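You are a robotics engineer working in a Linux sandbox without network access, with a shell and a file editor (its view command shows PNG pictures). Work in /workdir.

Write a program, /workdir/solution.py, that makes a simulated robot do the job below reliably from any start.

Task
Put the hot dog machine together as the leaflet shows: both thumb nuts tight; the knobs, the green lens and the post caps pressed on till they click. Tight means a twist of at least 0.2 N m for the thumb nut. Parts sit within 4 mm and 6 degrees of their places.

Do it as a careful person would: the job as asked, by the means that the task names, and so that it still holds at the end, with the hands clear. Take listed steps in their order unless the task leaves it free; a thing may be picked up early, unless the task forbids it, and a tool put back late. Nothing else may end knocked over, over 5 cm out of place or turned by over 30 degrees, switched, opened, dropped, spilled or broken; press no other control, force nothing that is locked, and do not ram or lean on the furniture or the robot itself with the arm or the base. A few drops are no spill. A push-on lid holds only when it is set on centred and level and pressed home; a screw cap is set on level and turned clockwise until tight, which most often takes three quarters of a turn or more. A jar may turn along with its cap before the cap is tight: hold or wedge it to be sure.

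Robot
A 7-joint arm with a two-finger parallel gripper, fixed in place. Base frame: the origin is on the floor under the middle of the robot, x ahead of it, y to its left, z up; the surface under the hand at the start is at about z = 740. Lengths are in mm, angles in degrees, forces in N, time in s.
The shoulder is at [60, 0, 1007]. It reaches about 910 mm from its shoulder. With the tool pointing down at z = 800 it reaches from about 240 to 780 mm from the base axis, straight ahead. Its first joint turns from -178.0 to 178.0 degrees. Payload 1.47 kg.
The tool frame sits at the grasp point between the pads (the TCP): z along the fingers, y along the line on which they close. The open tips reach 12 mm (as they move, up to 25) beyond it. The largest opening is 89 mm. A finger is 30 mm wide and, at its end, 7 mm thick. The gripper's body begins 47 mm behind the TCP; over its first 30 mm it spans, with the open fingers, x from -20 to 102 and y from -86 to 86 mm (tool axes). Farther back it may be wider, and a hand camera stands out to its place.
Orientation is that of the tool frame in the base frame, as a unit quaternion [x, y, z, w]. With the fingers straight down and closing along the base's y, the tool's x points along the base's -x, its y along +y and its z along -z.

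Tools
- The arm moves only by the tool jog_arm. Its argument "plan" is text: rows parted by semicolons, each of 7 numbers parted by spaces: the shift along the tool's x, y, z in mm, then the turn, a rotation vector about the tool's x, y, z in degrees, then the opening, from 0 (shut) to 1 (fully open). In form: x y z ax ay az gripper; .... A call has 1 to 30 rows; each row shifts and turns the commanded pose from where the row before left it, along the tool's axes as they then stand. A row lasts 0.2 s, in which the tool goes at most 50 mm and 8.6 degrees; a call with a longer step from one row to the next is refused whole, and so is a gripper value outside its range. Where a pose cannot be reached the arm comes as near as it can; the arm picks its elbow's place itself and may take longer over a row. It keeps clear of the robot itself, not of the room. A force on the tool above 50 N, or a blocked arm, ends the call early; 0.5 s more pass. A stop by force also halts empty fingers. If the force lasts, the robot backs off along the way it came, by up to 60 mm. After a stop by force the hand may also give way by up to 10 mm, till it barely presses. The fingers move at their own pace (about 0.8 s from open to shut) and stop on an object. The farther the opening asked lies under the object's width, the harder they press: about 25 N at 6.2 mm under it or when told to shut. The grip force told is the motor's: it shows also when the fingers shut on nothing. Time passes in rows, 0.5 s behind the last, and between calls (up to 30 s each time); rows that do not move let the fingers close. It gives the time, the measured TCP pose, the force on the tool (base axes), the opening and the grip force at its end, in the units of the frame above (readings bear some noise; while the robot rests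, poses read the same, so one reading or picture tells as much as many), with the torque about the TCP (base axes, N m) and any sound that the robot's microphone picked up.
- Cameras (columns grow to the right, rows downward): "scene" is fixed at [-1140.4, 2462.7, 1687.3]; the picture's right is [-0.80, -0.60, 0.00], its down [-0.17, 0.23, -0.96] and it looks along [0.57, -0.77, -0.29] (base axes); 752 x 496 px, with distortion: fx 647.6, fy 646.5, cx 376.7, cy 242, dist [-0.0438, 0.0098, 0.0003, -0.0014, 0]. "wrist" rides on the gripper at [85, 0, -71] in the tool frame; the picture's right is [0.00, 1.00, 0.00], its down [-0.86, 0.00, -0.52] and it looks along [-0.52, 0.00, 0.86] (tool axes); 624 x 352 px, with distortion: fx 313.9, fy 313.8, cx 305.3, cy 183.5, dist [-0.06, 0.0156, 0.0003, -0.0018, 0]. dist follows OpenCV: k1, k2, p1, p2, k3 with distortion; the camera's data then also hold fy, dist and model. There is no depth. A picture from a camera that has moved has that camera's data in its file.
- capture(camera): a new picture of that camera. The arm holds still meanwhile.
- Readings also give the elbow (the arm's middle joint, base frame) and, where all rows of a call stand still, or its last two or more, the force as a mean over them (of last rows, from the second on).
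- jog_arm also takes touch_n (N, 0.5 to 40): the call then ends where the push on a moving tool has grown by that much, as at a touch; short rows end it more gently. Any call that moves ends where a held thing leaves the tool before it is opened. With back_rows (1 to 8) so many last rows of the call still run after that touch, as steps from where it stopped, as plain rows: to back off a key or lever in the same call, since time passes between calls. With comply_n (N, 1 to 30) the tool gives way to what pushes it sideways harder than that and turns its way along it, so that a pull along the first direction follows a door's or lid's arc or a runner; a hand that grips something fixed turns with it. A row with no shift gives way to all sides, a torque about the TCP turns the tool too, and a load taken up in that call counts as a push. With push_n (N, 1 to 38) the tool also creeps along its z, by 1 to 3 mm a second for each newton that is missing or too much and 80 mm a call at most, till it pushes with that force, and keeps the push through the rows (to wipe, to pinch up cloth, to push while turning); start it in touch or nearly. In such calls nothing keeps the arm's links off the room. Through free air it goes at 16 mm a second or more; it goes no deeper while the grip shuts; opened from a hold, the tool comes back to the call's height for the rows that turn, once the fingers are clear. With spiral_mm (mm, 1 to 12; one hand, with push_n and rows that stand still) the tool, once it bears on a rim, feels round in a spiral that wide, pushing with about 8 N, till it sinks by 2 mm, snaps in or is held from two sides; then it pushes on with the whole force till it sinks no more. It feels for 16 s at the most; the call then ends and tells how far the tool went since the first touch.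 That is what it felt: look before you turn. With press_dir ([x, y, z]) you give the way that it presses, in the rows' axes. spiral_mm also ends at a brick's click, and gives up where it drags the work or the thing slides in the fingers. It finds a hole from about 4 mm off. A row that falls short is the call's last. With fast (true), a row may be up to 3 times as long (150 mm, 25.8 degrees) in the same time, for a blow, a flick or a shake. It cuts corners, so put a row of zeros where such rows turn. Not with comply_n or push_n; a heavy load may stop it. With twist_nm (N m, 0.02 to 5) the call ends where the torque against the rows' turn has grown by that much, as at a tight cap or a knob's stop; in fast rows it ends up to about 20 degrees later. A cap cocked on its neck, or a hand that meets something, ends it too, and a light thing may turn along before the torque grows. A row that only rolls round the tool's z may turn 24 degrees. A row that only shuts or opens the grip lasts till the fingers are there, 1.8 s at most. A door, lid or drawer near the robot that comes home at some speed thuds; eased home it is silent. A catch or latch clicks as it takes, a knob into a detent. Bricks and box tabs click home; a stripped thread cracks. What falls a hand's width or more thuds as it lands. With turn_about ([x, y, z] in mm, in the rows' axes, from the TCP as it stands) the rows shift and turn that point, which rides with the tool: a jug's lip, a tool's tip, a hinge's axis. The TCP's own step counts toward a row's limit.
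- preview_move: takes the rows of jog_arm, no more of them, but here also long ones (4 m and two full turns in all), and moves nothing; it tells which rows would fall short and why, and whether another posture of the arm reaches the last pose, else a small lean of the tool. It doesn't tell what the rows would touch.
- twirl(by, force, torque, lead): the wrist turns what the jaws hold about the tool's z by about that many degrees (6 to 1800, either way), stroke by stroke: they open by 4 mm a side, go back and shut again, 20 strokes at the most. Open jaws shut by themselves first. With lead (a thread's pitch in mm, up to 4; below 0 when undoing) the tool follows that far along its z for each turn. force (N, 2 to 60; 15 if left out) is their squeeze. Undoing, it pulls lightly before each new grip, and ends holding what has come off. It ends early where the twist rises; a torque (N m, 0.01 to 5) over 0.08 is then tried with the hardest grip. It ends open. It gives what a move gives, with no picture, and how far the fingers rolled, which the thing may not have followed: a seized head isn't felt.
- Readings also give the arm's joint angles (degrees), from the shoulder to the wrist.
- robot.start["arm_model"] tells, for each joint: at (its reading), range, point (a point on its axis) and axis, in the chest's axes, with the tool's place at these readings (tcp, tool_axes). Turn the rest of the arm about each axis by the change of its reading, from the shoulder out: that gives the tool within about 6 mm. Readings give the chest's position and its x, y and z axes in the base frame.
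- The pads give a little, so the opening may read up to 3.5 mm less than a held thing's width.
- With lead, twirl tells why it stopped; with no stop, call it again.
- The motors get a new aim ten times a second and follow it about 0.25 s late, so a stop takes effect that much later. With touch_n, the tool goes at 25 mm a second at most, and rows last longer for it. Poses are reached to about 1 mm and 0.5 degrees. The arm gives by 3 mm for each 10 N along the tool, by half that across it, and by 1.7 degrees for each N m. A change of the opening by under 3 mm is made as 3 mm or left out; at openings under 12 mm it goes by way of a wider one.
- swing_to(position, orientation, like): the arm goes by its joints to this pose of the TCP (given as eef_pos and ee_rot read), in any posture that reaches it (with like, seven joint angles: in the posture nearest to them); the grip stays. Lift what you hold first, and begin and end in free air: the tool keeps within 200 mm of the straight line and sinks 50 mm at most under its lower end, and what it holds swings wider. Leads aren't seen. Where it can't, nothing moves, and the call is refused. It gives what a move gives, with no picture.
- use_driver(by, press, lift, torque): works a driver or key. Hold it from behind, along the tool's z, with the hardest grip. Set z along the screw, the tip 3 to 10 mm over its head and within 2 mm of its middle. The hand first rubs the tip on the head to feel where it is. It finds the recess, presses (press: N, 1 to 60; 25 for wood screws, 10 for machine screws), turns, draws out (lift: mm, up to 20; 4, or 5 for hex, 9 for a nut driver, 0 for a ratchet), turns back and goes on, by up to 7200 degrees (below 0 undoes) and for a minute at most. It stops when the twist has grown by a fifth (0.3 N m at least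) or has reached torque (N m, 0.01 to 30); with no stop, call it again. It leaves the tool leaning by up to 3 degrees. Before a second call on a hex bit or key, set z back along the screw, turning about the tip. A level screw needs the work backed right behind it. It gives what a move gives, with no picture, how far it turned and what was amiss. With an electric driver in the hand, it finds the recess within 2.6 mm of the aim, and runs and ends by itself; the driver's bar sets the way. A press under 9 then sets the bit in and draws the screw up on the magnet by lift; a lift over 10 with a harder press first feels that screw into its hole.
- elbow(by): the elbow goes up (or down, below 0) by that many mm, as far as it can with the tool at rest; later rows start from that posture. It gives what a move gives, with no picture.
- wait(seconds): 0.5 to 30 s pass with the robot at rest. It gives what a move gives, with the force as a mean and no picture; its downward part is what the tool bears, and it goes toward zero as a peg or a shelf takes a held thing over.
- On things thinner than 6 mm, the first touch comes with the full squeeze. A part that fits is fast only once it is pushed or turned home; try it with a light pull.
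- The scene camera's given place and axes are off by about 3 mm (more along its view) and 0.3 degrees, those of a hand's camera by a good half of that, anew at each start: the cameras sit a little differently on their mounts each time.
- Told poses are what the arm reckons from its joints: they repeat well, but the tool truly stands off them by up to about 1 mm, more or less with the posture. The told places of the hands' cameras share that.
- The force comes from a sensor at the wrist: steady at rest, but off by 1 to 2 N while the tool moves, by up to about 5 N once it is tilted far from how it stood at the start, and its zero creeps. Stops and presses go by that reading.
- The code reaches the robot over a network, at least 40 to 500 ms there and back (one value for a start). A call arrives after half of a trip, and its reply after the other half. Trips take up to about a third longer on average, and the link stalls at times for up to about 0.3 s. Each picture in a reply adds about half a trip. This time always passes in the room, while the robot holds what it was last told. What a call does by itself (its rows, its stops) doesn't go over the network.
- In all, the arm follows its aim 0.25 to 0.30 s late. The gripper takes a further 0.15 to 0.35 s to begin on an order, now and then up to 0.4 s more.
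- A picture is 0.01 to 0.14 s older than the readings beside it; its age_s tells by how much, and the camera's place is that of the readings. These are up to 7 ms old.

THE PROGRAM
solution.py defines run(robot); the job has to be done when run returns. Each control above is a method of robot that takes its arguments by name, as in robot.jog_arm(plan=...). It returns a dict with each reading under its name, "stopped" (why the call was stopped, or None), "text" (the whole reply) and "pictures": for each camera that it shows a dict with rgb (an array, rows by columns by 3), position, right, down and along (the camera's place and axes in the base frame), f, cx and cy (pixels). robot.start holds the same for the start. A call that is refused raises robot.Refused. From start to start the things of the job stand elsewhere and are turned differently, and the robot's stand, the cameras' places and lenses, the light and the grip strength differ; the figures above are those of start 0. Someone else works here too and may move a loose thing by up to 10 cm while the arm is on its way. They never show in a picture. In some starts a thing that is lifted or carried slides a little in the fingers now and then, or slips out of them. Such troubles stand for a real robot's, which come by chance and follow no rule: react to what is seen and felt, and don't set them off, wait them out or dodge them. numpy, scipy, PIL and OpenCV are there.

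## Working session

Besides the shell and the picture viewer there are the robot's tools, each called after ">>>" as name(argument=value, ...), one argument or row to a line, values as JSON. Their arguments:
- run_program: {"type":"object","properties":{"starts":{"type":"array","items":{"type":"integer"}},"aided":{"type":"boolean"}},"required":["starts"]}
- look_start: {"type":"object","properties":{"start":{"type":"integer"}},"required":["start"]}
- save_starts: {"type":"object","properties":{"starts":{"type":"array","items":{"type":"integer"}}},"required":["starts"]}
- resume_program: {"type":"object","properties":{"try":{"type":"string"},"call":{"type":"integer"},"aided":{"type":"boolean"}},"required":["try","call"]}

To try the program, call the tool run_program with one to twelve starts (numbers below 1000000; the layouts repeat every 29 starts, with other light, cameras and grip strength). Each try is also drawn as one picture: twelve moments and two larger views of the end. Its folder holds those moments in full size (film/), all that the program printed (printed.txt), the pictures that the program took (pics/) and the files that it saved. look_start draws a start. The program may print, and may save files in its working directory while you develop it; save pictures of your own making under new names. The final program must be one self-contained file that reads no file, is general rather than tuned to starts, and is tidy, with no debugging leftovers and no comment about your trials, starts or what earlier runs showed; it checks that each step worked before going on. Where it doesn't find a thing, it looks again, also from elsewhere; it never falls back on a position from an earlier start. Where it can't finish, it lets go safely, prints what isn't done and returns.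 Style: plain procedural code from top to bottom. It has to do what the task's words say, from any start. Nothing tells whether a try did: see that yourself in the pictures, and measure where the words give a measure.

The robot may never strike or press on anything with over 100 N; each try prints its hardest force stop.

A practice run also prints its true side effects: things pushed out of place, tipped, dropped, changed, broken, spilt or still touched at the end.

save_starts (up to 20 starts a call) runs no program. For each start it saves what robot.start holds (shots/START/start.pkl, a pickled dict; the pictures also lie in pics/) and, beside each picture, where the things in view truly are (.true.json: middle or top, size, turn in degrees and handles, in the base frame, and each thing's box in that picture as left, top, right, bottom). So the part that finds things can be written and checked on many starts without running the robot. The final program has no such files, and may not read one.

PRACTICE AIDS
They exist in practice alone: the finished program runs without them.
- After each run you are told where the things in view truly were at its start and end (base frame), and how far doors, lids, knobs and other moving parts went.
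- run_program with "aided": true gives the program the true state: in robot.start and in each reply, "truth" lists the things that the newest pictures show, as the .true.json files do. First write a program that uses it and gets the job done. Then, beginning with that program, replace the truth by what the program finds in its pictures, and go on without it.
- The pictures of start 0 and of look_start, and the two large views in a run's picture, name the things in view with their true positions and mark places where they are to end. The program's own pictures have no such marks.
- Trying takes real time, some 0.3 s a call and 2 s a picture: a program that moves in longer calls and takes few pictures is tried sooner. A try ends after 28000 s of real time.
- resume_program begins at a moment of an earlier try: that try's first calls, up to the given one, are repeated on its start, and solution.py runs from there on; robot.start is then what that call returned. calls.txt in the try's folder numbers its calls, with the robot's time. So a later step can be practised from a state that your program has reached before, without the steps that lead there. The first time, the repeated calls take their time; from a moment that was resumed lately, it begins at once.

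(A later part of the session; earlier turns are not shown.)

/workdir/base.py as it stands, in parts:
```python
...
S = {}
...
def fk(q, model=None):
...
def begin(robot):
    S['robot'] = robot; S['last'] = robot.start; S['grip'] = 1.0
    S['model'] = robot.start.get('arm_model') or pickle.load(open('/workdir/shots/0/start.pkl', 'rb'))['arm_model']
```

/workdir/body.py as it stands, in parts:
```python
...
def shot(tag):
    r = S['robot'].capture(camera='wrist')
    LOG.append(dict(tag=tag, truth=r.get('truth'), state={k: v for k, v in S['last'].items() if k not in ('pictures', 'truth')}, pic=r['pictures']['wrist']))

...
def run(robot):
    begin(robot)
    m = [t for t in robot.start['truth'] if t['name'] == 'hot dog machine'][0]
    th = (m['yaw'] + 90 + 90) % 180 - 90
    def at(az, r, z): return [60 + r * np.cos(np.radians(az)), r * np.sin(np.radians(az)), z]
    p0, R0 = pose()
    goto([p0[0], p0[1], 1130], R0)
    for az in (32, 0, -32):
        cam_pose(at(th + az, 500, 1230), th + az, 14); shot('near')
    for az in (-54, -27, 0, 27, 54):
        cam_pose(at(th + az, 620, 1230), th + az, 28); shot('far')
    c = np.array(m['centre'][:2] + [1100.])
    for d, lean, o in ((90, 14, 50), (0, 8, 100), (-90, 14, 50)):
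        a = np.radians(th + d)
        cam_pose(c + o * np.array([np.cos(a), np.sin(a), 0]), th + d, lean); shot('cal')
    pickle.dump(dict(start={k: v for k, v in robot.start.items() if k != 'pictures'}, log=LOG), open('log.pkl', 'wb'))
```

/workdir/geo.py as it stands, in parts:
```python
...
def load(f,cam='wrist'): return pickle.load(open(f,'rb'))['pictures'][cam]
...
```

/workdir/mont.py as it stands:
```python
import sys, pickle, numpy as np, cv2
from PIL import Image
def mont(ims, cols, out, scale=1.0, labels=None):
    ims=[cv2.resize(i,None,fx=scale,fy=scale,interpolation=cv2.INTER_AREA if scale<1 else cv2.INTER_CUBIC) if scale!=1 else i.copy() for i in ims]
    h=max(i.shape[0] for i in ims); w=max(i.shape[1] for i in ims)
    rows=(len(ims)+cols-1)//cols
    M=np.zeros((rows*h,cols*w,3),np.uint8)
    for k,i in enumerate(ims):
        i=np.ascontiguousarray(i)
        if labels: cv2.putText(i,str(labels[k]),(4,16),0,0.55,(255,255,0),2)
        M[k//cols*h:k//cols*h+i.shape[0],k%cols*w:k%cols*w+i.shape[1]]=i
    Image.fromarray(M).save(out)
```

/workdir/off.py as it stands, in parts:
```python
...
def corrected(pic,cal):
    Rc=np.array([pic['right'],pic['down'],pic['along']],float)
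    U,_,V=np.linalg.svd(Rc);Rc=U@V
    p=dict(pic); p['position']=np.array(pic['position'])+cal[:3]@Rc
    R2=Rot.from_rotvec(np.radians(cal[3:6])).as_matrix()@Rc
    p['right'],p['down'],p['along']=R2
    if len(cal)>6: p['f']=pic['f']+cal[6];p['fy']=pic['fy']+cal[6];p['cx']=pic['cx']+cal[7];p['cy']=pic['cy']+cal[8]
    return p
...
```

View /workdir/tmp/a.png

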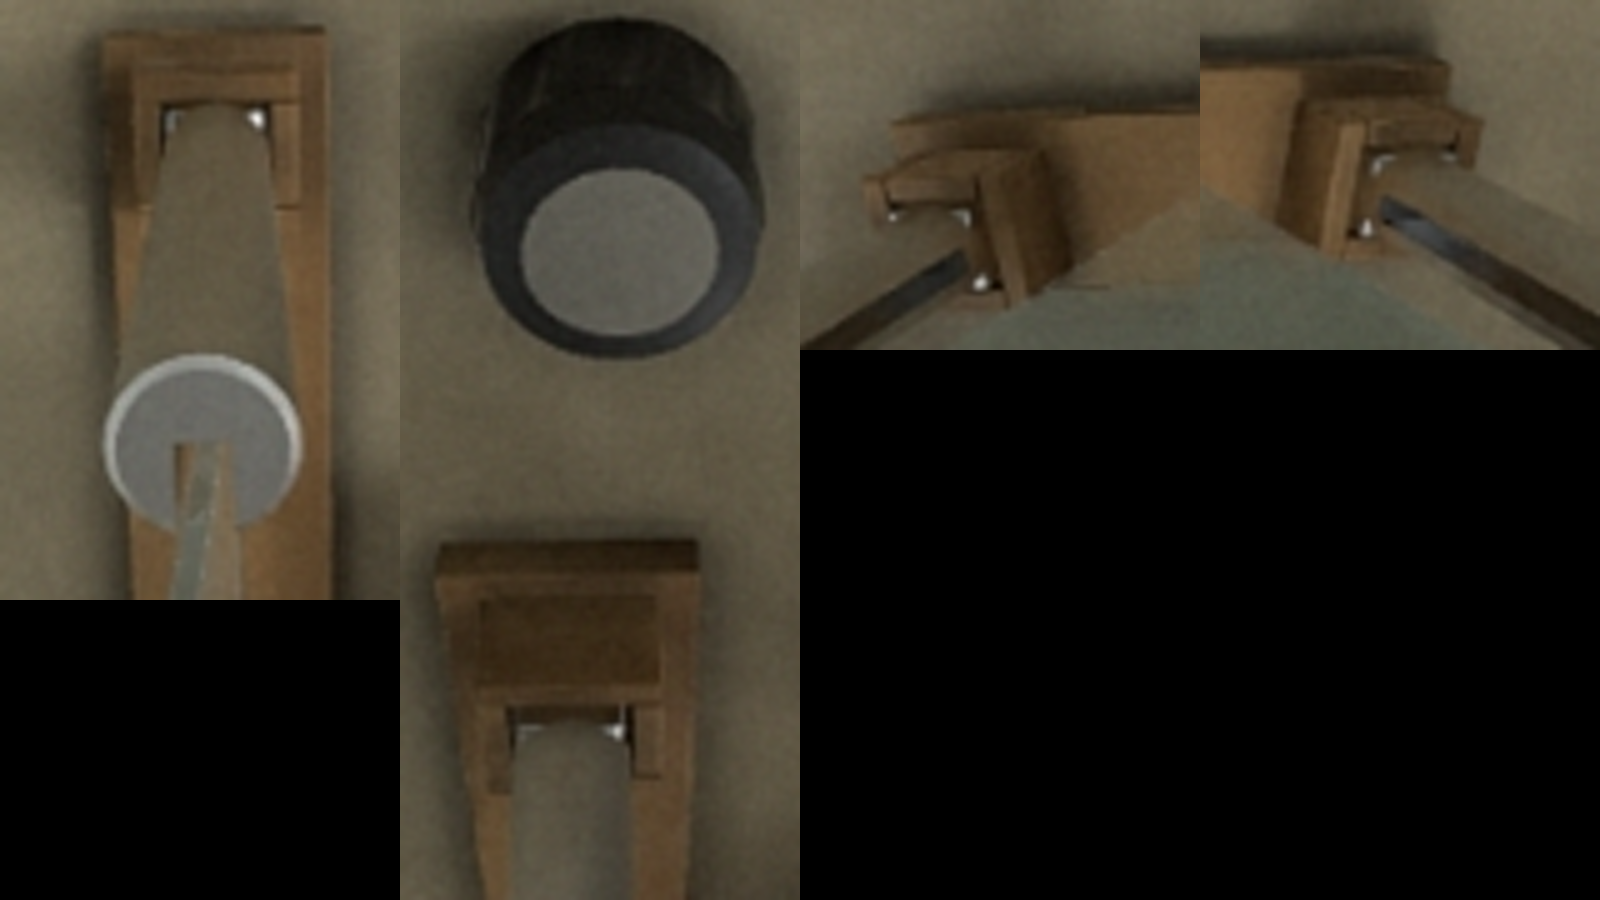

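View /workdir/tmp/b.png

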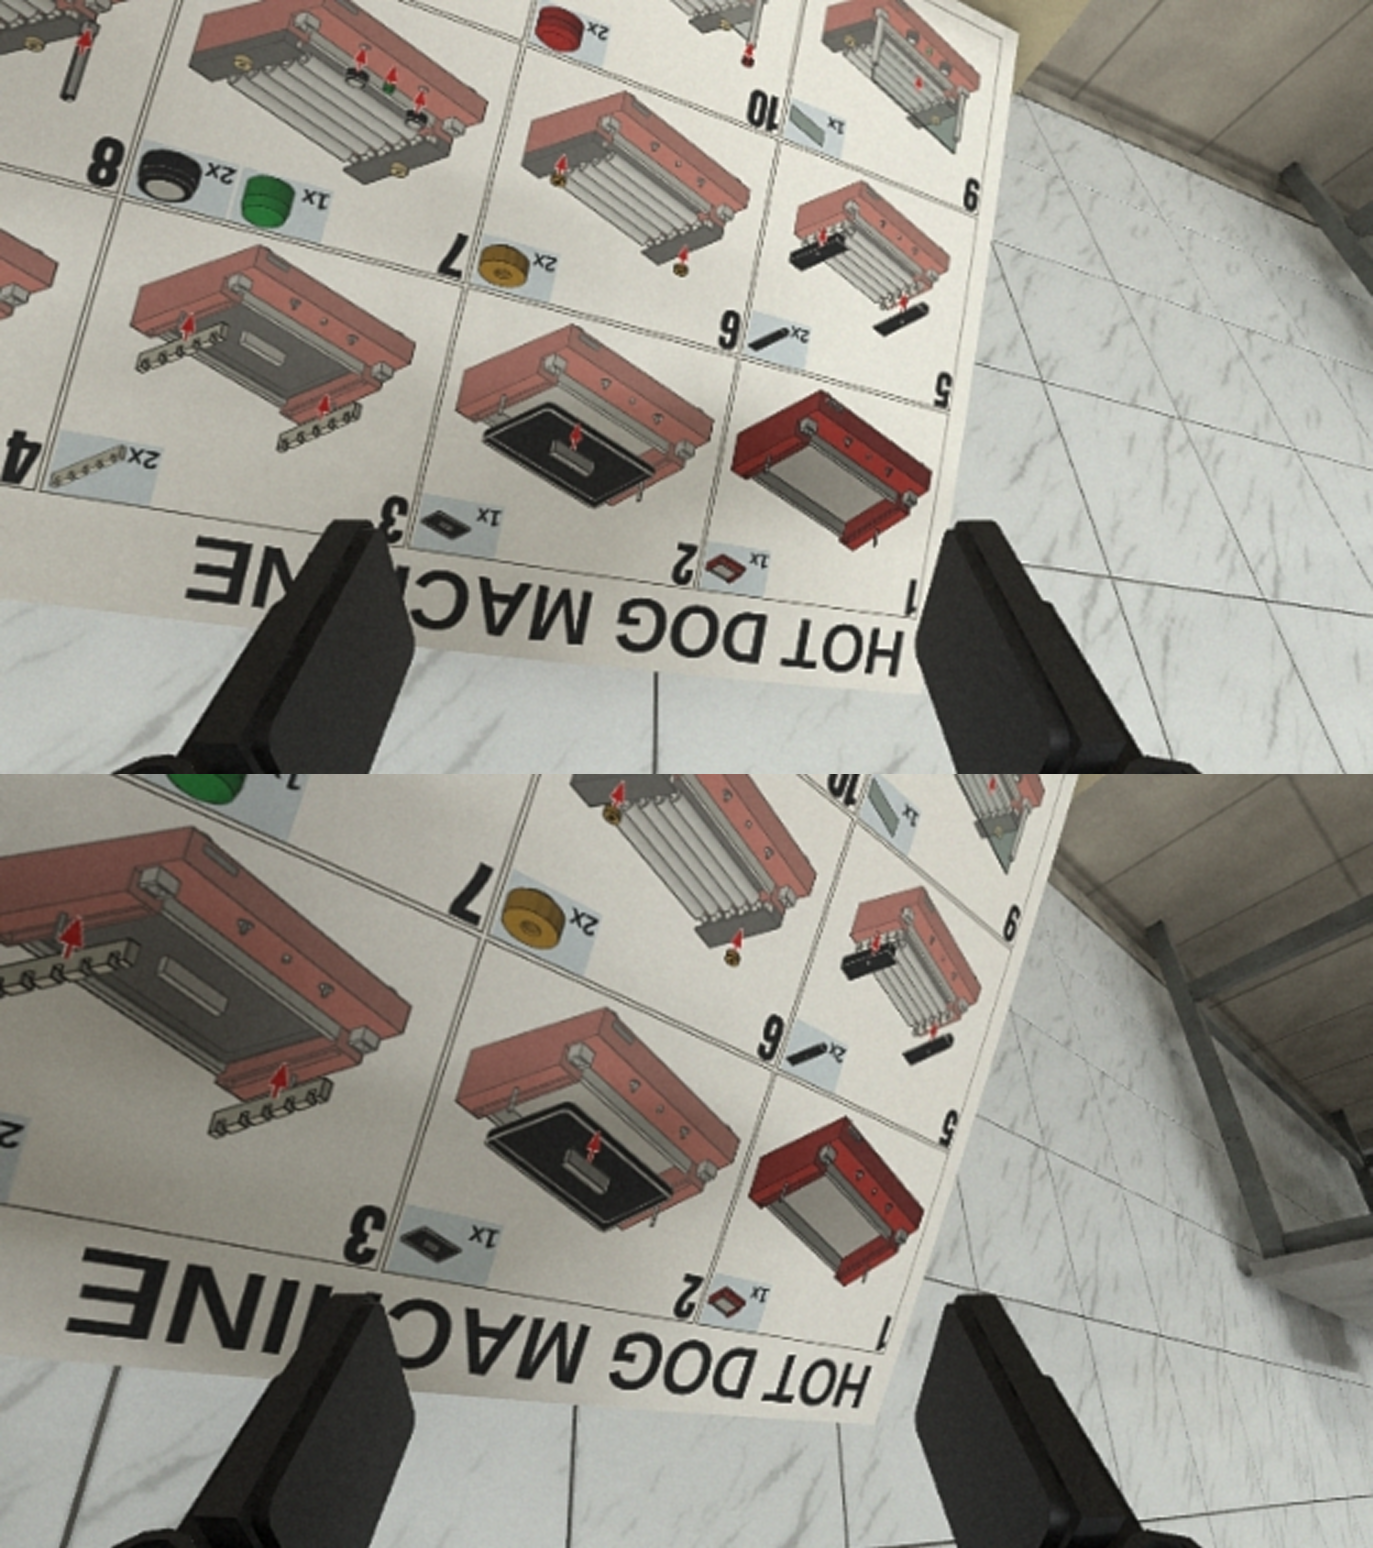

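```bash
mkdir -p /workdir/src && cd /workdir/src && cat > a_shapes.py <<'E'
"""Puts the hot dog machine together in the order of its leaflet, by the wrist camera and by touch.

Lengths are in mm, angles in degrees, and a pose is a 4 x 4 matrix in the base frame.
"""
from itertools import product
from types import SimpleNamespace

import cv2
import numpy as np
from scipy.spatial.transform import Rotation

TABLE = 740.0
SHOULDER = np.array([60.0, 0.0, 1007.0])
FULL_OPENING = 89.0
CAMERA = np.array([85.0, 0.0, -71.0])

now = SimpleNamespace()


# ---------------------------------------------------------------- poses

def shift(x=0.0, y=0.0, z=0.0):
    pose = np.eye(4)
    pose[:3, 3] = x, y, z
    return pose


def turn(x=0.0, y=0.0, z=0.0):
    pose = np.eye(4)
    pose[:3, :3] = cv2.Rodrigues(np.radians([x, y, z]))[0]
    return pose


def frame(x=0.0, y=0.0, z=0.0, yaw=0.0):
    return shift(x, y, z) @ turn(z=yaw)


def step_pose(step):
    return shift(*step[:3]) @ turn(*step[3:])


def step_between(start, end):
    """Shift and rotation vector that lead from one pose to another, in the first one's axes."""
    change = np.linalg.inv(start) @ end
    return np.r_[change[:3, 3], Rotation.from_matrix(change[:3, :3]).as_rotvec(degrees=True)]


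def moved(pose, points):
    return points @ pose[:3, :3].T + pose[:3, 3]


def yaw_of(pose):
    return np.degrees(np.arctan2(pose[1, 0], pose[0, 0]))


def wrapped(angle):
    return (angle + 180) % 360 - 180


def bearing(point):
    """Direction of a point as seen from the shoulder."""
    return np.degrees(np.arctan2(point[1] - SHOULDER[1], point[0] - SHOULDER[0]))


def apart(a, b):
    return np.linalg.norm(a[:2, 3] - b[:2, 3])


def downward(side, pitch=0.0, roll=0.0):
    """Fingers down with the camera toward side; pitch swings the fingers toward the camera's side."""
    return turn(z=side) @ turn(x=180) @ turn(y=pitch) @ turn(x=roll)


# ---------------------------------------------------------------- shapes
# A shape is a list of solids (axis, low corner, high corner): boxes have no axis, cylinders have one.

def box(x0, x1, y0, y1, z0, z1):
    corners = np.array([[x0, y0, z0], [x1, y1, z1]], float)
    return None, corners.min(0), corners.max(0)


def peg(radius, z0, z1, x=0.0, y=0.0):
    return (2,) + box(x - radius, x + radius, y - radius, y + radius, z0, z1)[1:]


def rod(radius, x0, x1):
    return (0,) + box(x0, x1, -radius, radius, -radius, radius)[1:]


def walls(outer, inner, z0, z1):
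    """Four walls between two rectangles, each given as x0, x1, y0, y1."""
    return [box(outer[0], inner[0], outer[2], outer[3], z0, z1), box(inner[1], outer[1], outer[2], outer[3], z0, z1),
            box(inner[0], inner[1], outer[2], inner[2], z0, z1), box(inner[0], inner[1], inner[3], outer[3], z0, z1)]


def square(x, y, half):
    return x - half, x + half, y - half, y + half


def machine_shape():
    """The origin lies on the table under the middle of the well, and the front panel toward -y."""
    shape = [box(-165, 165, -160, -95, 4, 54.5), box(-125, 125, -95, 95, 4, 50), peg(4, 54.5, 63, 0, -138)]
    for s in (-1, 1):
        shape += walls((*sorted((s * 125, s * 165)), -95, 95), (*sorted((s * 128.8, s * 141.8)), -88.8, 88.8), 4, 85.7)
        shape += walls(square(s * 148, -113, 12), square(s * 148, -113, 8.5), 54.5, 75.7)
        shape += [box(-125, 125, s * 85.3, s * 95, 50, 75.3), peg(3, 85.7, 121, s * 150.6),
                  peg(7.8, 54.5, 57.2, s * 60, -138), peg(2.9, 57.2, 68.8, s * 60, -138)]
    return shape


SHAPES = {
    'machine': machine_shape(),
    'tray': walls((-121, 121, -81, 81), (-118, 118, -78, 78), 0, 18) + [box(-38, 38, -6, 6, 2, 26)],
    'strip': [box(-88, 88, -6, 6, 0, 16)] + [box(max(x - 12.2, -88), min(x + 12.2, 88), -6, 6, 16, 28) for x in range(-90, 91, 36)],
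    'roller': [rod(12, -107.5, 107.5), rod(4.5, -141, 141), rod(8, -128, -125), rod(8, 125, 128)],
    'cover': [box(-95, 95, -14, 8.5, 0, 23), box(-95, 95, 8.5, 28, 20, 23), peg(3.8, 23, 23)],
    'nut': [peg(13, 0, 14), peg(3.9, 14, 14)],
    'lens': [peg(8, 0, 14)],
    'knob': [peg(17, 0, 18), peg(11, 18, 20)],
    'post': [box(-8, 8, -8, 8, 0, 20), peg(9, 20, 150)],
    'pane': [box(-148, 148, -2, 2, 0, 112)],
    'cap': [peg(13, 0, 16)],
    'holder': [box(-205, 205, -18, 18, 0, 8), box(-75, 75, -24, 24, 0, 8)],
    'stand': [peg(80, 0, 400)],
}


def tip_depth(opening):
    """How far the finger tips reach beyond the TCP."""
    return np.interp(opening, [0, 13, 27, 40, 53, 70, 89], [24.5, 25, 25, 24.4, 22.4, 18.5, 12])


def hand_shape(opening):
    tip, pad = tip_depth(opening), opening / 2
    shape = [box(-38, 38, -max(56, pad + 42), max(56, pad + 42), -130, -47), box(38, 104, -22, 22, -105, -58),
             box(-60, -38, -20, 20, -115, -62), box(-65, 65, -65, 65, -260, -130)]
    for s in (-1, 1):
        shape += [box(-15, 15, s * pad, s * (pad + 7), tip - 18, tip), box(-15, 15, s * pad, s * (pad + 12.5), tip - 38, tip - 18),
                  box(-20, 20, s * pad, s * (pad + 24), -47, tip - 38)]
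    return shape


def inside(shape, points):
    found = np.zeros(len(points), bool)
    for axis, low, high in shape:
        unit = (points - (low + high) / 2) / np.maximum((high - low) / 2, 1e-9)
        within = (np.abs(unit) < 1).all(1)
        found |= within if axis is None else within & ((np.delete(unit, axis, 1) ** 2).sum(1) < 1)
    return found


def hidden(shape, points, eye, swell=-0.15):
    """Which points lie behind the shape as seen from the eye."""
    found = np.zeros(len(points), bool)
    for axis, low, high in shape:
        half = (high - low) / 2 + swell
        if half.min() <= 0:
            continue
        start, way = (points - (low + high) / 2) / half, (eye - points) / half + 1e-9
        ends = np.array([(-1 - start) / way, (1 - start) / way])
        enter, leave = ends.min(0).max(1), ends.max(0).min(1)
        if axis is not None:
            start, way = np.delete(start, axis, 1), np.delete(way, axis, 1)
            a, b, c = (way ** 2).sum(1), (start * way).sum(1), (start ** 2).sum(1) - 1
            root = np.sqrt(np.maximum(b * b - a * c, 0))
            enter, leave = np.maximum(enter, (-b - root) / a), np.minimum(leave, (-b + root) / a)
        found |= np.minimum(leave, 1) > np.maximum(enter, 0)
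    return found


def edge_points(shape, eye):
    """Points on the edges and outlines that the eye sees, with the edge's direction at each."""
    units, rows = np.eye(3), []
    for axis, low, high in shape:
        middle, half = (low + high) / 2, (high - low) / 2
        for a in range(3) if axis is None else [axis]:
            u, v, w = units[a], units[(a + 1) % 3], units[(a + 2) % 3]
            count = int(half[a] / 1.25)
            line = middle + np.outer((np.arange(count) + 0.5) / max(count, 1) * 2 - 1, u * half)
            if axis is None:
                rows += [(line + (s * v + t * w) * half, u, s * v, t * w) for s, t in product((-1, 1), repeat=2) if count > 1]
                continue
            radius = half @ v
            angle = np.linspace(0, 2 * np.pi, max(12, int(radius * 4)), endpoint=False)
            out = np.outer(np.cos(angle), v) + np.outer(np.sin(angle), w)
            rows += [(middle + s * u * half + radius * out, np.cross(u, out), s * u, 0 * u) for s in ((-1, 1) if half[a] else (1,))]
            sight = complex((eye - middle) @ v, (eye - middle) @ w)
            for s in (-1, 1) if abs(sight) > 1.1 * radius else ():
                graze = np.angle(sight) + s * np.arccos(radius / abs(sight))
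                rows.append((line + radius * (np.cos(graze) * v + np.sin(graze) * w), u, 0 * u, 0 * u))
    points, along, one, other = (np.vstack([np.broadcast_to(row[i], row[0].shape) for row in rows]) for i in range(4))
    keep = ~hidden(shape, points, eye)
    for probe in (one - other, other - one, one + other):
        keep &= ~(inside(shape, points + 0.3 * probe) & other.any(1))
    return points[keep], along[keep]


def skin_points(shape, spacing):
    """Points all over the surfaces of a shape."""
    clouds = []
    for axis, low, high in shape:
        unit = np.stack(np.meshgrid(*[np.linspace(-1, 1, int(size / spacing) + 2) for size in high - low]), -1).reshape(-1, 3)
        unit = unit[np.abs(unit).max(1) == 1]
        if axis is not None:
            across = np.arange(3) != axis
            unit[:, across] /= np.maximum(np.linalg.norm(unit[:, across], axis=1, keepdims=True), 1)
        clouds.append((low + high) / 2 + unit * (high - low) / 2)
    return np.vstack(clouds)


E
cat > b_arm.py <<'E'
# ---------------------------------------------------------------- arm

class Mishap(Exception):
    """A step did not go as it should."""


def tool_pose():
    pose = shift(*now.reply['eef_pos'])
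    pose[:3, :3] = Rotation.from_quat(now.reply['ee_rot']).as_matrix()
    return pose


def jog(steps, **options):
    """Runs rows with the present grip and keeps track of the pose that the arm has been told."""
    for first in range(0, len(steps), 30):
        rows = np.round(steps[first:first + 30], 3)
        plan = '; '.join(' '.join('%.3f' % value for value in (*row, now.grip / FULL_OPENING)) for row in rows)
        now.reply = now.robot.jog_arm(plan=plan, **options)
        for row in rows:
            now.aim = now.aim @ step_pose(row)
        if now.reply['stopped'] or 'out of reach' in now.reply['text']:
            now.aim = tool_pose()
            return False
    return True


def follow(poses, stride=45.0, **options):
    """Goes through the poses in straight lines; tells whether it got to the last one."""
    steps, here = [], now.aim
    for goal in poses:
        whole = step_between(here, goal)
        count = int(max(np.linalg.norm(whole[:3]) / stride, np.linalg.norm(whole[3:]) / 8)) + 1
        for left in range(count, 0, -1):
            steps.append(step_between(here, goal) / left)
            here = here @ step_pose(steps[-1])
    return jog(steps, **options)


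def set_grip(opening):
    now.grip = min(opening, FULL_OPENING)
    jog([np.zeros(6)] * 2)


def settle(goal, within=0.25):
    """Brings the measured pose to the goal, past the play in the joints."""
    for _ in range(5):
        error = step_between(tool_pose(), goal)
        if np.linalg.norm(error[:2]) < within and np.linalg.norm(error[3:]) < within:
            break
        follow([now.aim @ step_pose(error)])


def feel_down(depth, force=5.0, stride=3.0):
    """Goes straight down till something is felt; tells whether that happened."""
    start = now.aim
    if follow([shift(z=-depth) @ start], stride, touch_n=force):
        return False
    now.aim = shift(z=tool_pose()[2, 3] - start[2, 3]) @ start
    return True


def wrist_distance(pose):
    """How far the wrist's centre is from the shoulder with the tool at this pose."""
    out = pose[:3, 3] - 247 * pose[:3, 2] - SHOULDER
    crank = np.r_[out[:2], 0]
    crank -= (crank @ pose[:3, 2]) * pose[:3, 2]
    return np.linalg.norm(out - 76 * crank / np.linalg.norm(crank))


def wrist_roll(pose):
    """The camera's side, counted from straight outward."""
    return wrapped(yaw_of(pose) - bearing(pose[:3, 3] - 247 * pose[:3, 2]))


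def in_reach(pose, spare=0.0):
    return 132 + spare < wrist_distance(pose) < 642 - spare and abs(wrist_roll(pose)) < 171 - spare / 2


def drawn_in(pose):
    """The pose, shifted toward or away from the shoulder till the arm reaches it."""
    for _ in range(40):
        distance = wrist_distance(pose)
        if 132 < distance < 642:
            break
        pose = frame(yaw=bearing(pose[:3, 3])) @ shift(5 if distance < 300 else -5) @ frame(yaw=-bearing(pose[:3, 3])) @ pose
    return pose


def swing(goal):
    """Goes to a pose by the joints, with the elbow up and the wrist unwound."""
    like = [bearing(goal[:3, 3]), 0, 0, 90, 0, 90, -wrist_roll(goal)]
    now.reply = now.robot.swing_to(position=goal[:3, 3].tolist(), orientation=Rotation.from_matrix(goal[:3, :3]).as_quat().tolist(),
                                   like=[float(angle) for angle in like])
    now.aim = tool_pose() if now.reply['stopped'] else goal


# ---------------------------------------------------------------- free room

CELL = 2.0
MAP_CORNER = np.array([-700.0, -1100.0])
MAP_SIZE = 1100, 950


def cells(points):
    index = np.round((points[..., :2] - MAP_CORNER) / CELL).astype(int)
    return np.clip(index[..., 1], 0, MAP_SIZE[0] - 1), np.clip(index[..., 0], 0, MAP_SIZE[1] - 1)


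def height_map(without=None):
    """The height of whatever stands on each cell of the table."""
    heights = np.full(MAP_SIZE, TABLE, np.float32)
    for thing in now.things:
        if thing is not without and thing is not now.held:
            points = moved(thing.pose, now.skins[thing.kind])
            np.maximum.at(heights, cells(points), points[:, 2])
    return heights


def widened(heights, margin):
    size = 2 * int(round(margin / CELL)) + 1
    return cv2.dilate(heights, cv2.getStructuringElement(cv2.MORPH_ELLIPSE, (size, size)))


def hand_points(opening):
    shape = hand_shape(opening)
    fingers = [solid for solid in shape if solid[2][2] > -15]
    return np.vstack([skin_points(shape, 14), skin_points(fingers, 4)])


def headroom(heights, pose, points):
    points = moved(pose, points)
    return (points[:, 2] - heights[cells(points)]).min()


def arc(start, goal, height):
    """Poses that rise, swing round the shoulder at the height, and come down at the goal."""
    ends = []
    for pose in (start, goal):
        side = bearing(pose[:3, 3] - 247 * pose[:3, 2]) + wrist_roll(pose)
        tilt = step_between(downward(side), pose)[3:]
        angle = bearing(pose[:3, 3])
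        ends.append(np.r_[angle, np.linalg.norm(pose[:2, 3] - SHOULDER[:2]), angle + wrapped(side - wrist_roll(pose) - angle) + wrist_roll(pose), tilt])
    change = np.abs(ends[1] - ends[0])
    count = int(max(np.radians(change[0]) * max(ends[0][1], ends[1][1]) / 30, change[1] / 30, change[2:].max() / 7)) + 2
    path = [shift(z=z - start[2, 3]) @ start for z in np.arange(start[2, 3], height, 30)[1:]]
    for angle, radius, side, *tilt in np.linspace(ends[0], ends[1], count):
        spot = moved(frame(*SHOULDER[:2], height, angle), np.array([radius, 0, 0]))
        path.append(shift(*spot) @ downward(side) @ turn(*tilt))
    down = [shift(z=z - goal[2, 3]) @ goal for z in np.arange(goal[2, 3], height, 30)[:0:-1]]
    return [drawn_in(pose) for pose in path], [drawn_in(pose) for pose in down] + [goal]


def travel(goal):
    """Takes the hand, and what it holds, to the goal by the lowest way that clears everything."""
    points = hand_points(now.reply['opening'])
    if now.held:
        points = np.vstack([points, moved(now.grasp, skin_points(SHAPES[now.held.kind], 8))])
    heights = widened(height_map(), 10)
    lowest = max(now.aim[2, 3], goal[2, 3])
    for height in np.arange(lowest, max(lowest + 1, 1180), 10):
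        path, down = arc(now.aim, goal, height)
        if all(headroom(heights, pose, points) > 10 for pose in path if pose[2, 3] > height - 0.1):
            break
    if not follow(path + down):
        raise Mishap('the arm was stopped on its way')


E
cat > c_fit.py <<'E'
# ---------------------------------------------------------------- pictures

def take_view():
    picture = now.robot.capture(camera='wrist')['pictures']['wrist']
    return make_view(picture, tool_pose(), now.reply['opening'])


def make_view(picture, tool, opening):
    camera = shift(*picture['position'])
    camera[:3, :3] = Rotation.from_matrix(np.array([picture['right'], picture['down'], picture['along']]).T).as_matrix()
    image = cv2.GaussianBlur(np.asarray(picture['rgb'], np.float32), (0, 0), 0.6)
    return SimpleNamespace(image=image, camera=camera, tool=tool, opening=opening, focal=np.array([picture['f'], picture['fy']]),
                           centre=np.array([picture['cx'], picture['cy']]), bend=picture['dist'])


def eye_of(view):
    return (view.camera @ now.mount)[:3, 3]


def project(view, points, mount=None):
    """Where points show in the picture; those behind the camera or far aside land outside it."""
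    local = moved(np.linalg.inv(view.camera @ (now.mount if mount is None else mount)), points)
    depth = np.maximum(local[..., 2], 1e-3)
    x, y = np.clip(local[..., 0] / depth, -1.6, 1.6), np.clip(local[..., 1] / depth, -1.2, 1.2)
    k1, k2, p1, p2 = view.bend[:4]
    r2 = x * x + y * y
    scale = 1 + k1 * r2 + k2 * r2 * r2
    bent = np.stack([x * scale + 2 * p1 * x * y + p2 * (r2 + 2 * x * x), y * scale + 2 * p2 * x * y + p1 * (r2 + 2 * y * y)], -1)
    return bent * view.focal + view.centre


def sample(image, pixels, smooth=cv2.INTER_LINEAR):
    return cv2.remap(image, pixels.astype(np.float32), None, smooth, borderMode=cv2.BORDER_REPLICATE)


def in_sight(view, points, thing=None):
    """Which points are in the picture and hidden neither by the fingers nor by another thing."""
    pixels, eye = project(view, points), eye_of(view)
    seen = (pixels > 3).all(1) & (pixels < np.array(view.image.shape[1::-1]) - 4).all(1)
    screens = [(hand_shape(view.opening)[4:], view.tool, 0.0 if thing is now.held and thing else 1.5)]
    screens += [(SHAPES[other.kind], view.tool @ now.grasp if other is now.held else other.pose, -0.15)
                for other in now.things if other is not thing and other.kind not in ('stand', 'pane')]
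    for shape, pose, swell in screens:
        back = np.linalg.inv(pose)
        seen[seen] = ~hidden(shape, moved(back, points[seen]), moved(back, eye), swell)
    return seen


def match_edges(view, points, along, window):
    """The nearest clear edge in the picture across each point: its pixel, its normal and how clear it is."""
    pixels = project(view, points)
    tangent = project(view, points + 0.5 * along) - pixels
    normal = tangent[:, ::-1] * [-1, 1] / (np.linalg.norm(tangent, axis=1, keepdims=True) + 1e-9)
    offsets = np.arange(-window - 1, window + 1.01, 0.25)
    profile = sample(view.image, pixels[:, None] + offsets[:, None] * normal[:, None], cv2.INTER_CUBIC)
    slope, offsets = profile[:, 4:] - profile[:, :-4], offsets[2:-2]
    total, count = slope.copy(), np.ones(len(points))
    for k in (-2, -1, 1, 2):
        same = (np.linalg.norm(np.roll(points, k, 0) - points, axis=1) < 3.3 * abs(k)) & ((np.roll(along, k, 0) * along).sum(1) > 0.8)
        total += np.roll(slope, k, 0) * same[:, None, None]
        count += same
    strength = np.linalg.norm(total, axis=2) / count[:, None]
    left, middle, right = strength[:, :-2], strength[:, 1:-1], strength[:, 2:]
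    peaks = np.where((middle >= left) & (middle > right), middle, 0)
    best = np.arange(len(points)), (np.sqrt(peaks) * np.exp(-(offsets[1:-1] / window) ** 2)).argmax(1)
    fine = np.clip(0.5 * (left - right)[best] / ((left - 2 * middle + right)[best] - 1e-9), -0.5, 0.5)
    return pixels + normal * (offsets[1:-1][best[1]] + 0.25 * fine)[:, None], normal, np.clip(peaks[best] / 20, 0, 1)


def fit(views, thing, spread, windows=(5, 3, 2, 1.5), start=None, near=None, mount_spread=np.zeros(6)):
    """The pose at which the thing's edges lie on those in the pictures, and the share of them that do.

    spread tells how far each of its six coordinates may be off, and mount_spread the same for the
    camera on its mount. With near, only the edges round that point count.
    """
    start = thing.pose if start is None else start
    spread = np.r_[spread, mount_spread]
    free, change, mount = np.flatnonzero(spread), np.zeros(12), now.mount
    for window in windows:
        pose, pairs = start @ step_pose(change[:6]), []
        for view in views:
            points, along = edge_points(SHAPES[thing.kind], moved(np.linalg.inv(pose), eye_of(view)))
            seen = in_sight(view, moved(pose, points), thing)
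            if seen.sum() > 5:
                pixels, normal, weight = match_edges(view, moved(pose, points[seen]), along[seen] @ pose[:3, :3].T, window)
                focus = np.ones(seen.sum()) if near is None else np.exp(-(np.linalg.norm(moved(pose, points[seen]) - near, axis=1) / 130) ** 2)
                pairs.append((view, points[seen], pixels, normal, weight, focus))
        if not pairs:
            return start, 0.0

        def misses(values):
            return np.concatenate([((project(view, moved(start @ step_pose(values[:6]), points), mount @ step_pose(values[6:])) - pixels) * normal).sum(1)
                                   for view, points, pixels, normal, _, _ in pairs])

        weight, focus = (np.concatenate([pair[i] for pair in pairs]) for i in (4, 5))
        for _ in range(3):
            miss = misses(change)
            slopes = np.array([(misses(change + 1e-3 * np.eye(12)[i]) - miss) / 1e-3 for i in free])
            trust = weight * focus / (1 + (4 * miss / window) ** 2)
            change[free] -= np.linalg.solve(slopes * trust @ slopes.T + np.diag(spread[free] ** -2.0),
                                            slopes @ (trust * miss) + change[free] / spread[free] ** 2)
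        now.mount = mount @ step_pose(change[6:])
    on_edge = (np.abs(misses(change)) < 0.8) & (weight > 0.25)
    return start @ step_pose(change[:6]), (on_edge * focus).sum() / max(focus.sum(), 15)


E
cd /workdir && cat > dev.py <<'E'
"""offline helpers: loads the sources into this namespace"""
import glob,pickle,json,os,sys,time
for _f in sorted(glob.glob('/workdir/src/[a-y]_*.py')): exec(compile(open(_f).read(),_f,'exec'))
from mont import mont
np.set_printoptions(precision=2,suppress=True,linewidth=200)
def reset():
    now.mount=np.eye(4);now.things=[];now.held=None;now.skins={k:skin_points(s,1.9) for k,s in SHAPES.items()}
def tpose(st):
    p=shift(*st['eef_pos']);p[:3,:3]=Rotation.from_quat(st['ee_rot']).as_matrix();return p
KIND={'hot dog machine':'machine','grease tray':'tray','steel roller':'roller','bearing strip':'strip','bearing cover':'cover','guard post':'post','guard pane':'pane','thumb nut':'nut','heat knob':'knob','lamp lens':'lens','post cap':'cap','guard rest':'holder'}
def from_truth(t):
    k=KIND.get(t['name'])
    if not k: return None
    x,y,z=t['centre'];a=t['yaw']
    p={'machine':frame(x,y,740,a)@shift(y=32.5),'strip':frame(x,y,740,a+90),'roller':frame(x,y,z,a),'cover':frame(x,y,740,a-90)@shift(y=-7),'post':frame(x,y,748,a),'pane':frame(x,y,748,a)}.get(k,frame(x,y,740,a))
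    return SimpleNamespace(kind=k,pose=p,done=False,raw=t)
def survey_logs():
    for f in sorted(glob.glob('/workdir/runs/0*_start*/log.pkl')):
        L=pickle.load(open(f,'rb'))['log'];th=[]
        for l in L:
            for t in l['truth'] or []:
                o=from_truth(t)
                if o and not any(p.kind==o.kind and apart(p.pose,o.pose)<8 for p in th): th.append(o)
        vs=[]
        for l in L:
            v=make_view(l['pic'],tpose(l['state']),l['state']['opening']);v.tag=l['tag'];v.rgb=l['pic']['rgb'];vs.append(v)
        yield f.split('/')[-2],vs,th
def overlay(view,things,scale=2,crop=None):
    im=cv2.resize(np.clip(view.image,0,255).astype(np.uint8),None,fx=scale,fy=scale,interpolation=cv2.INTER_CUBIC)
    for t in things:
        P,A=edge_points(SHAPES[t.kind],moved(np.linalg.inv(t.pose),eye_of(view)));P=moved(t.pose,P);s=in_sight(view,P,t)
        for a in project(view,P[s]): cv2.circle(im,tuple(np.round(((a+.5)*scale-.5)*16).astype(int)),9,(0,255,255),-1,cv2.LINE_AA,4)
    return im
reset()
E
cat > t8.py <<'E'
from dev import *
for name,vs,th in survey_logs():
    reset();m=[t for t in th if t.kind=='machine'][0];now.things=[m];p0=m.pose
    t0=time.time();cal=[v for v in vs if v.tag=='cal']
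    m.pose,q=fit(cal,m,[5,5,0,0,0,3],(7,5,4,3,2,1.5,1.5),mount_spread=[2,2,2,.2,.2,.2])
    s=name+' m%s q%.2f mount%s %.1fs'%(step_between(p0,m.pose)[[0,1,5]],q,step_between(np.eye(4),now.mount),time.time()-t0)
    for v in cal+[v for v in vs if v.tag=='near'][1:2]:
        p,q=fit([v],m,[2,2,1,0,0,1],(2,1.5)); s+=' '+str(step_between(m.pose,p)[[0,1,2]].round(1))
    print(s)
mont([overlay(v,th,1.5) for v in cal+vs[3:4]],2,'tmp/a.png')
E
python t8.py
```

```text
009_start29 m[ 1.25  0.59 -0.21] q0.87 mount[ 0.79 -0.11  0.1  -0.25  0.01 -0.01] 0.9s [-0.1  0.   0.1] [ 0.  -0.1 -0.1] [0.2 0.1 0.3] [-0.3 -0.2 -0.5]
009_start30 m[-0.06 -1.72  0.06] q0.92 mount[-0.62  0.48 -0.89 -0.07 -0.17  0.39] 1.0s [-0.2  0.   0. ] [ 0.1 -0.2 -0.1] [ 0.2  0.1 -0.3] [ 0.2  1.2 -1.9]
009_start45 m[1.29 0.55 0.05] q0.92 mount[-1.04 -0.77 -0.05 -0.18 -0.11 -0.23] 1.0s [ 0.1 -0.  -0.1] [ 0.  0. -0.] [-0.1  0.  -0. ] [ 0.  -0.2 -0.5]
010_start31 m[-0.9  -1.21 -0.55] q0.92 mount[ 0.6   1.58 -2.12  0.11 -0.15  0.24] 1.0s [ 0.  -0.1 -0.1] [ 0.1  0.1 -0. ] [-0.1  0.  -0. ] [-0.4  0.   0.2]
010_start34 m[-0.84 -1.12 -0.29] q0.93 mount[-0.07 -0.02  1.59  0.1  -0.1   0.05] 1.0s [-0.1  0.1 -0. ] [-0.  -0.1 -0.1] [ 0.2  0.  -0.1] [-0.1  0.  -0.2]
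010_start38 m[ 0.75  0.87 -0.45] q0.93 mount[-0.24  0.64  1.16 -0.17 -0.16  0.22] 1.0s [ 0.1 -0.  -0.3] [0.  0.  0.1] [-0.1  0.  -0. ] [-0.7 -0.6  0.2]
010_start40 m[-0.09 -0.91 -0.74] q0.88 mount[ 1.41  1.18 -3.24  0.12 -0.17  0.07] 1.0s [-0.1 -0.  -0.1] [ 0. -0. -0.] [0.1 0.1 0.4] [-1.4 -0.1 -0.1]
010_start43 m[-2.27 -1.02 -0.12] q0.93 mount[-0.14 -0.88  3.25 -0.12  0.15 -0.34] 1.0s [-0.   0.2  0.2] [-0.1 -0.1  0.1] [ 0.2 -0.1  0. ] [ 0.3 -0.8  0.1]
010_start48 m[ 0.45  0.   -0.1 ] q0.92 mount[ 0.83 -0.17 -1.94 -0.06  0.06 -0.22] 1.0s [ 0.2  0.  -0.2] [-0.1  0.   0. ] [ 0.1 -0.   0. ] [ 0.1 -0.3 -0.2]
010_start49 m[0.46 1.73 0.07] q0.93 mount[-0.61  0.   -0.94 -0.11 -0.13  0.06] 1.0s [-0. -0. -0.] [ 0. -0.  0.] [-0.1  0.  -0.1] [-0.6 -0.6 -0.4]
010_start51 m[-0.92  1.22  0.22] q0.90 mount[ 0.52  1.89  4.09 -0.15 -0.01  0.03] 1.0s [ 0.1 -0.  -0.1] [ 0.  0. -0.] [0.1 0.  0.1] [-0.2 -0.4 -0.4]
010_start52 m[ 0.52  1.55 -0.28] q0.91 mount[ 1.91 -1.22 -1.54  0.16  0.01 -0.12] 1.0s [-0.1  0.1  0.1] [-0.  -0.   0.1] [-0.  -0.  -0.3] [-0.1 -0.8 -0.7]
010_start53 m[ 0.42  1.34 -0.82] q0.91 mount[-0.24  0.51 -1.45 -0.02 -0.1   0.13] 1.0s [-0.  -0.  -0.1] [ 0.  -0.   0.1] [-0.2  0.  -0.2] [-1.3  1.   0. ]
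010_start54 m[ 0.98  0.9  -0.14] q0.90 mount[ 0.08 -0.34 -1.56 -0.05  0.07  0.04] 1.0s [-0.  -0.   0.1] [ 0. -0. -0.] [0.1 0.  0.2] [-0.3  0.4 -0.2]
010_start57 m[-0.46 -0.4   0.23] q0.95 mount[ 0.55  0.61  0.16 -0.14  0.01 -0.17] 1.0s [-0.3  0.1  0.3] [-0. -0.  0.] [ 0.2 -0.   0.1] [-0.6  0.1 -0.3]
```

View /workdir/tmp/a.png

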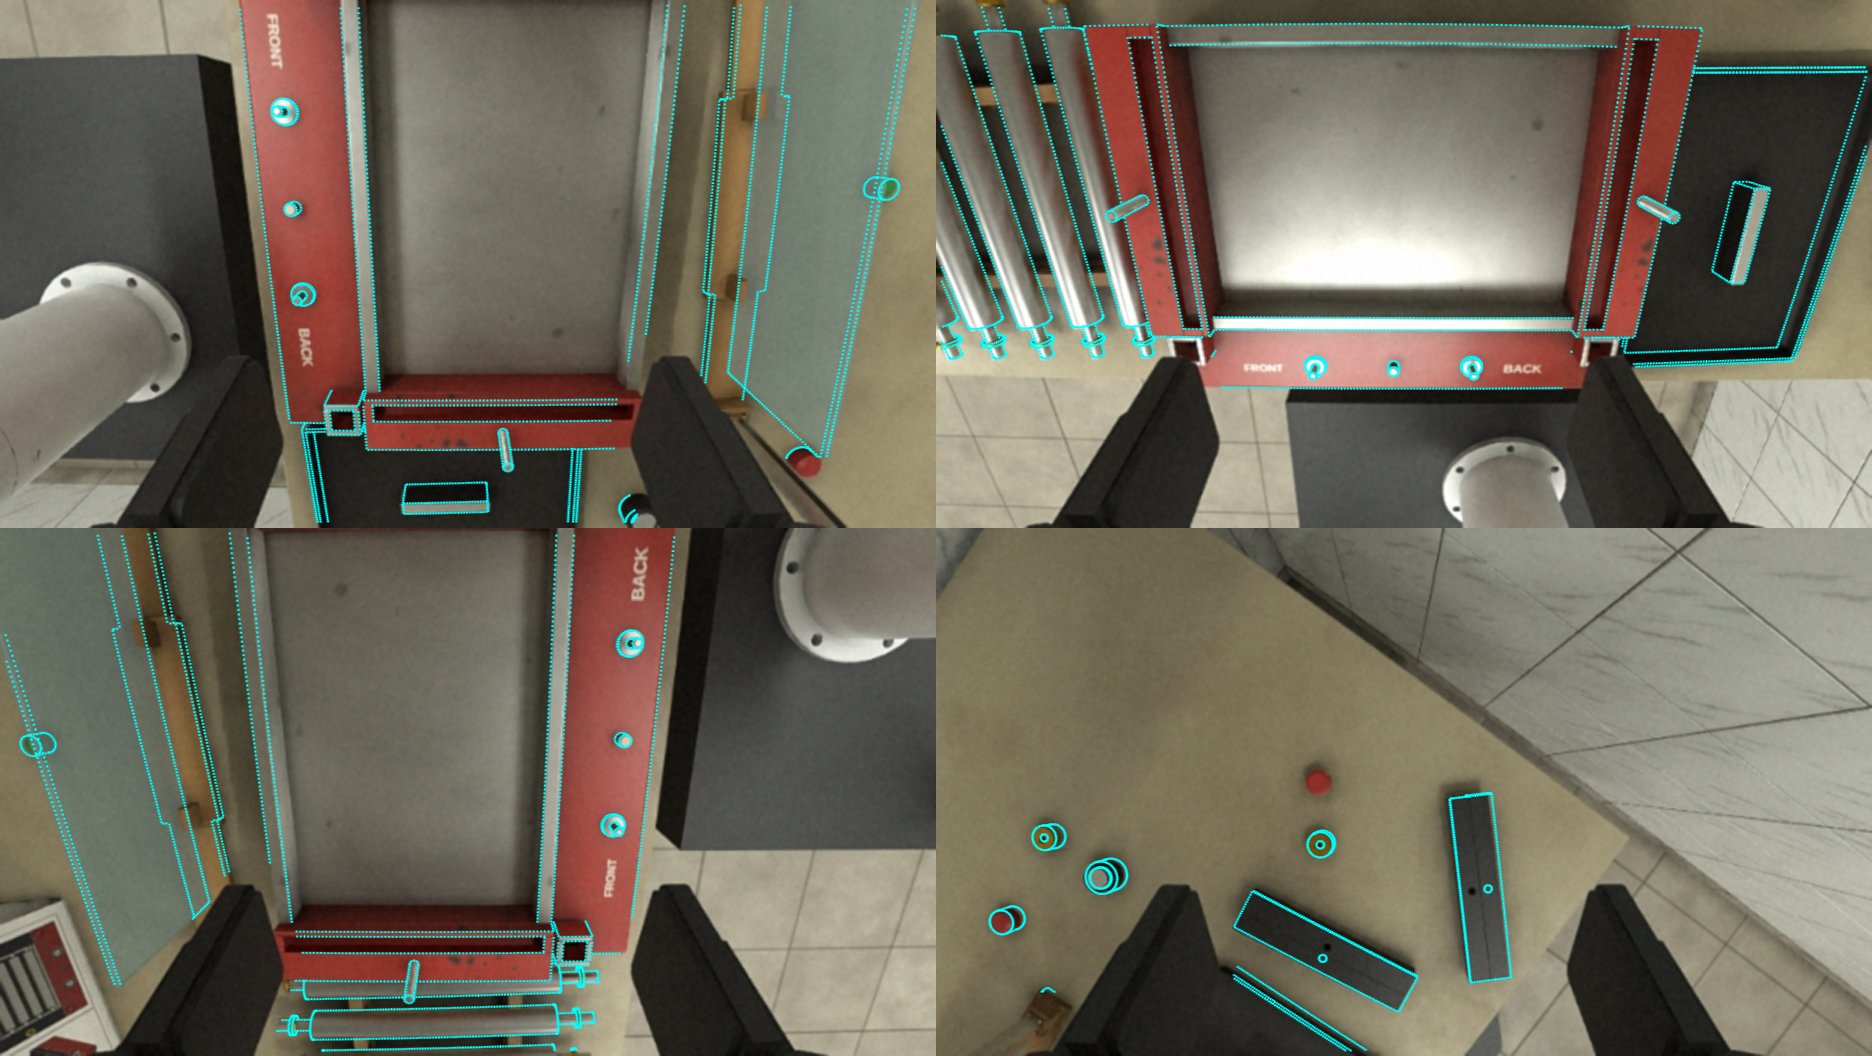

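```bash
cd /workdir && sed -i "s/'cover':frame(x,y,740,a-90)/'cover':frame(x,y,740,a+90)/; s/v.tag=l\['tag'\];/v.tag=l['tag'];v.q=l['state']['joint angles'];/" dev.py && cat > t9.py <<'E'
from dev import *
import base
base.S['model']=pickle.load(open('shots/0/start.pkl','rb'))['arm_model']
from scipy.optimize import least_squares
for name,vs,th in list(survey_logs())[:10]:
    reset();m=[t for t in th if t.kind=='machine'][0];now.things=th;p0=m.pose
    cal=[v for v in vs if v.tag=='cal']
    m.pose,q=fit(cal,m,[5,5,0,0,0,3],(7,5,4,3,2,1.5,1.5),mount_spread=[2,2,2,.2,.2,.2])
    obs=[]
    for v in vs:
        p,q=fit([v],m,[3,3,2,.3,.3,1],(3,2,1.5))
        if q<.6: continue
        P,A=edge_points(SHAPES['machine'],moved(np.linalg.inv(p),eye_of(v)));s=in_sight(v,moved(p,P),m)
        if s.sum()<150: continue
        px,n,w=match_edges(v,moved(p,P[s]),A[s]@p[:3,:3].T,1.5)
        _,_,ax,pt=base.fk(v.q); obs.append((v,P[s],px,n,w,ax,pt))
    def res(x,full=False):
        out=[]
        for v,P,px,n,w,ax,pt in obs:
            W=moved(m.pose@step_pose([x[0],x[1],0,0,0,x[2]]),P)
            d=np.radians(x[9:14]);om=d@ax[1:6];tr=-(d[:,None]*np.cross(ax[1:6],pt[1:6])).sum(0)
            W=W-np.cross(om,W)-tr
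            out.append(((project(v,W,now.mount@step_pose(x[3:9]))-px)*n).sum(1)*w)
        return np.r_[np.concatenate(out),x[9:14]/sig*.3]
    s=name+' n%d'%len(obs)
    for sig in (1e-4,.15):
        r=least_squares(res,np.zeros(14),loss='cauchy',f_scale=.3)
        s+=' | cost %.0f m%s'%(r.cost,step_between(p0,m.pose@step_pose([r.x[0],r.x[1],0,0,0,r.x[2]]))[[0,1,5]])
    print(s,r.x[9:14].round(3))
E
python t9.py
```

```text
009_start29 n12 | cost 582 m[ 1.13  0.62 -0.12] | cost 573 m[ 1.18  1.02 -0.17] [-0.01 -0.03 -0.12 -0.01  0.08]
009_start30 n13 | cost 599 m[-0.26 -0.52  0.36] | cost 597 m[-0.37 -0.49  0.34] [ 0.04 -0.02 -0.06 -0.09  0.2 ]
009_start45 n13 | cost 435 m[ 1.5  -0.09 -0.02] | cost 425 m[ 1.45 -0.08 -0.01] [ 0.19 -0.01 -0.07  0.01  0.06]
010_start31 n9 | cost 320 m[-0.95 -1.2  -0.48] | cost 309 m[ 0.28 -1.12 -0.68] [ 0.04 -0.17 -0.17 -0.06  0.14]
010_start34 n9 | cost 405 m[-0.72 -1.09 -0.36] | cost 377 m[-0.76 -1.02 -0.48] [ 0.05 -0.17 -0.18  0.08  0.18]
010_start38 n10 | cost 318 m[ 0.65  0.84 -0.32] | cost 312 m[ 1.64  0.54 -0.49] [ 0.13 -0.16 -0.08 -0.05  0.04]
010_start40 n8 | cost 372 m[-0.25 -0.88 -0.43] | cost 334 m[-0.22 -0.09 -0.57] [ 0.12 -0.19 -0.25  0.04  0.11]
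010_start43 n9 | cost 323 m[-2.12 -1.01 -0.44] | cost 307 m[-0.52 -0.24 -0.72] [ 0.12 -0.17 -0.14 -0.16  0.07]
010_start48 n9 | cost 334 m[ 0.54 -0.01 -0.29] | cost 326 m[ 1.79  0.04 -0.48] [ 0.09 -0.16 -0.14 -0.09  0.09]
010_start49 n9 | cost 361 m[0.4  1.68 0.14] | cost 347 m[ 0.99  1.25 -0.01] [ 0.2  -0.14 -0.08 -0.05  0.04]
```

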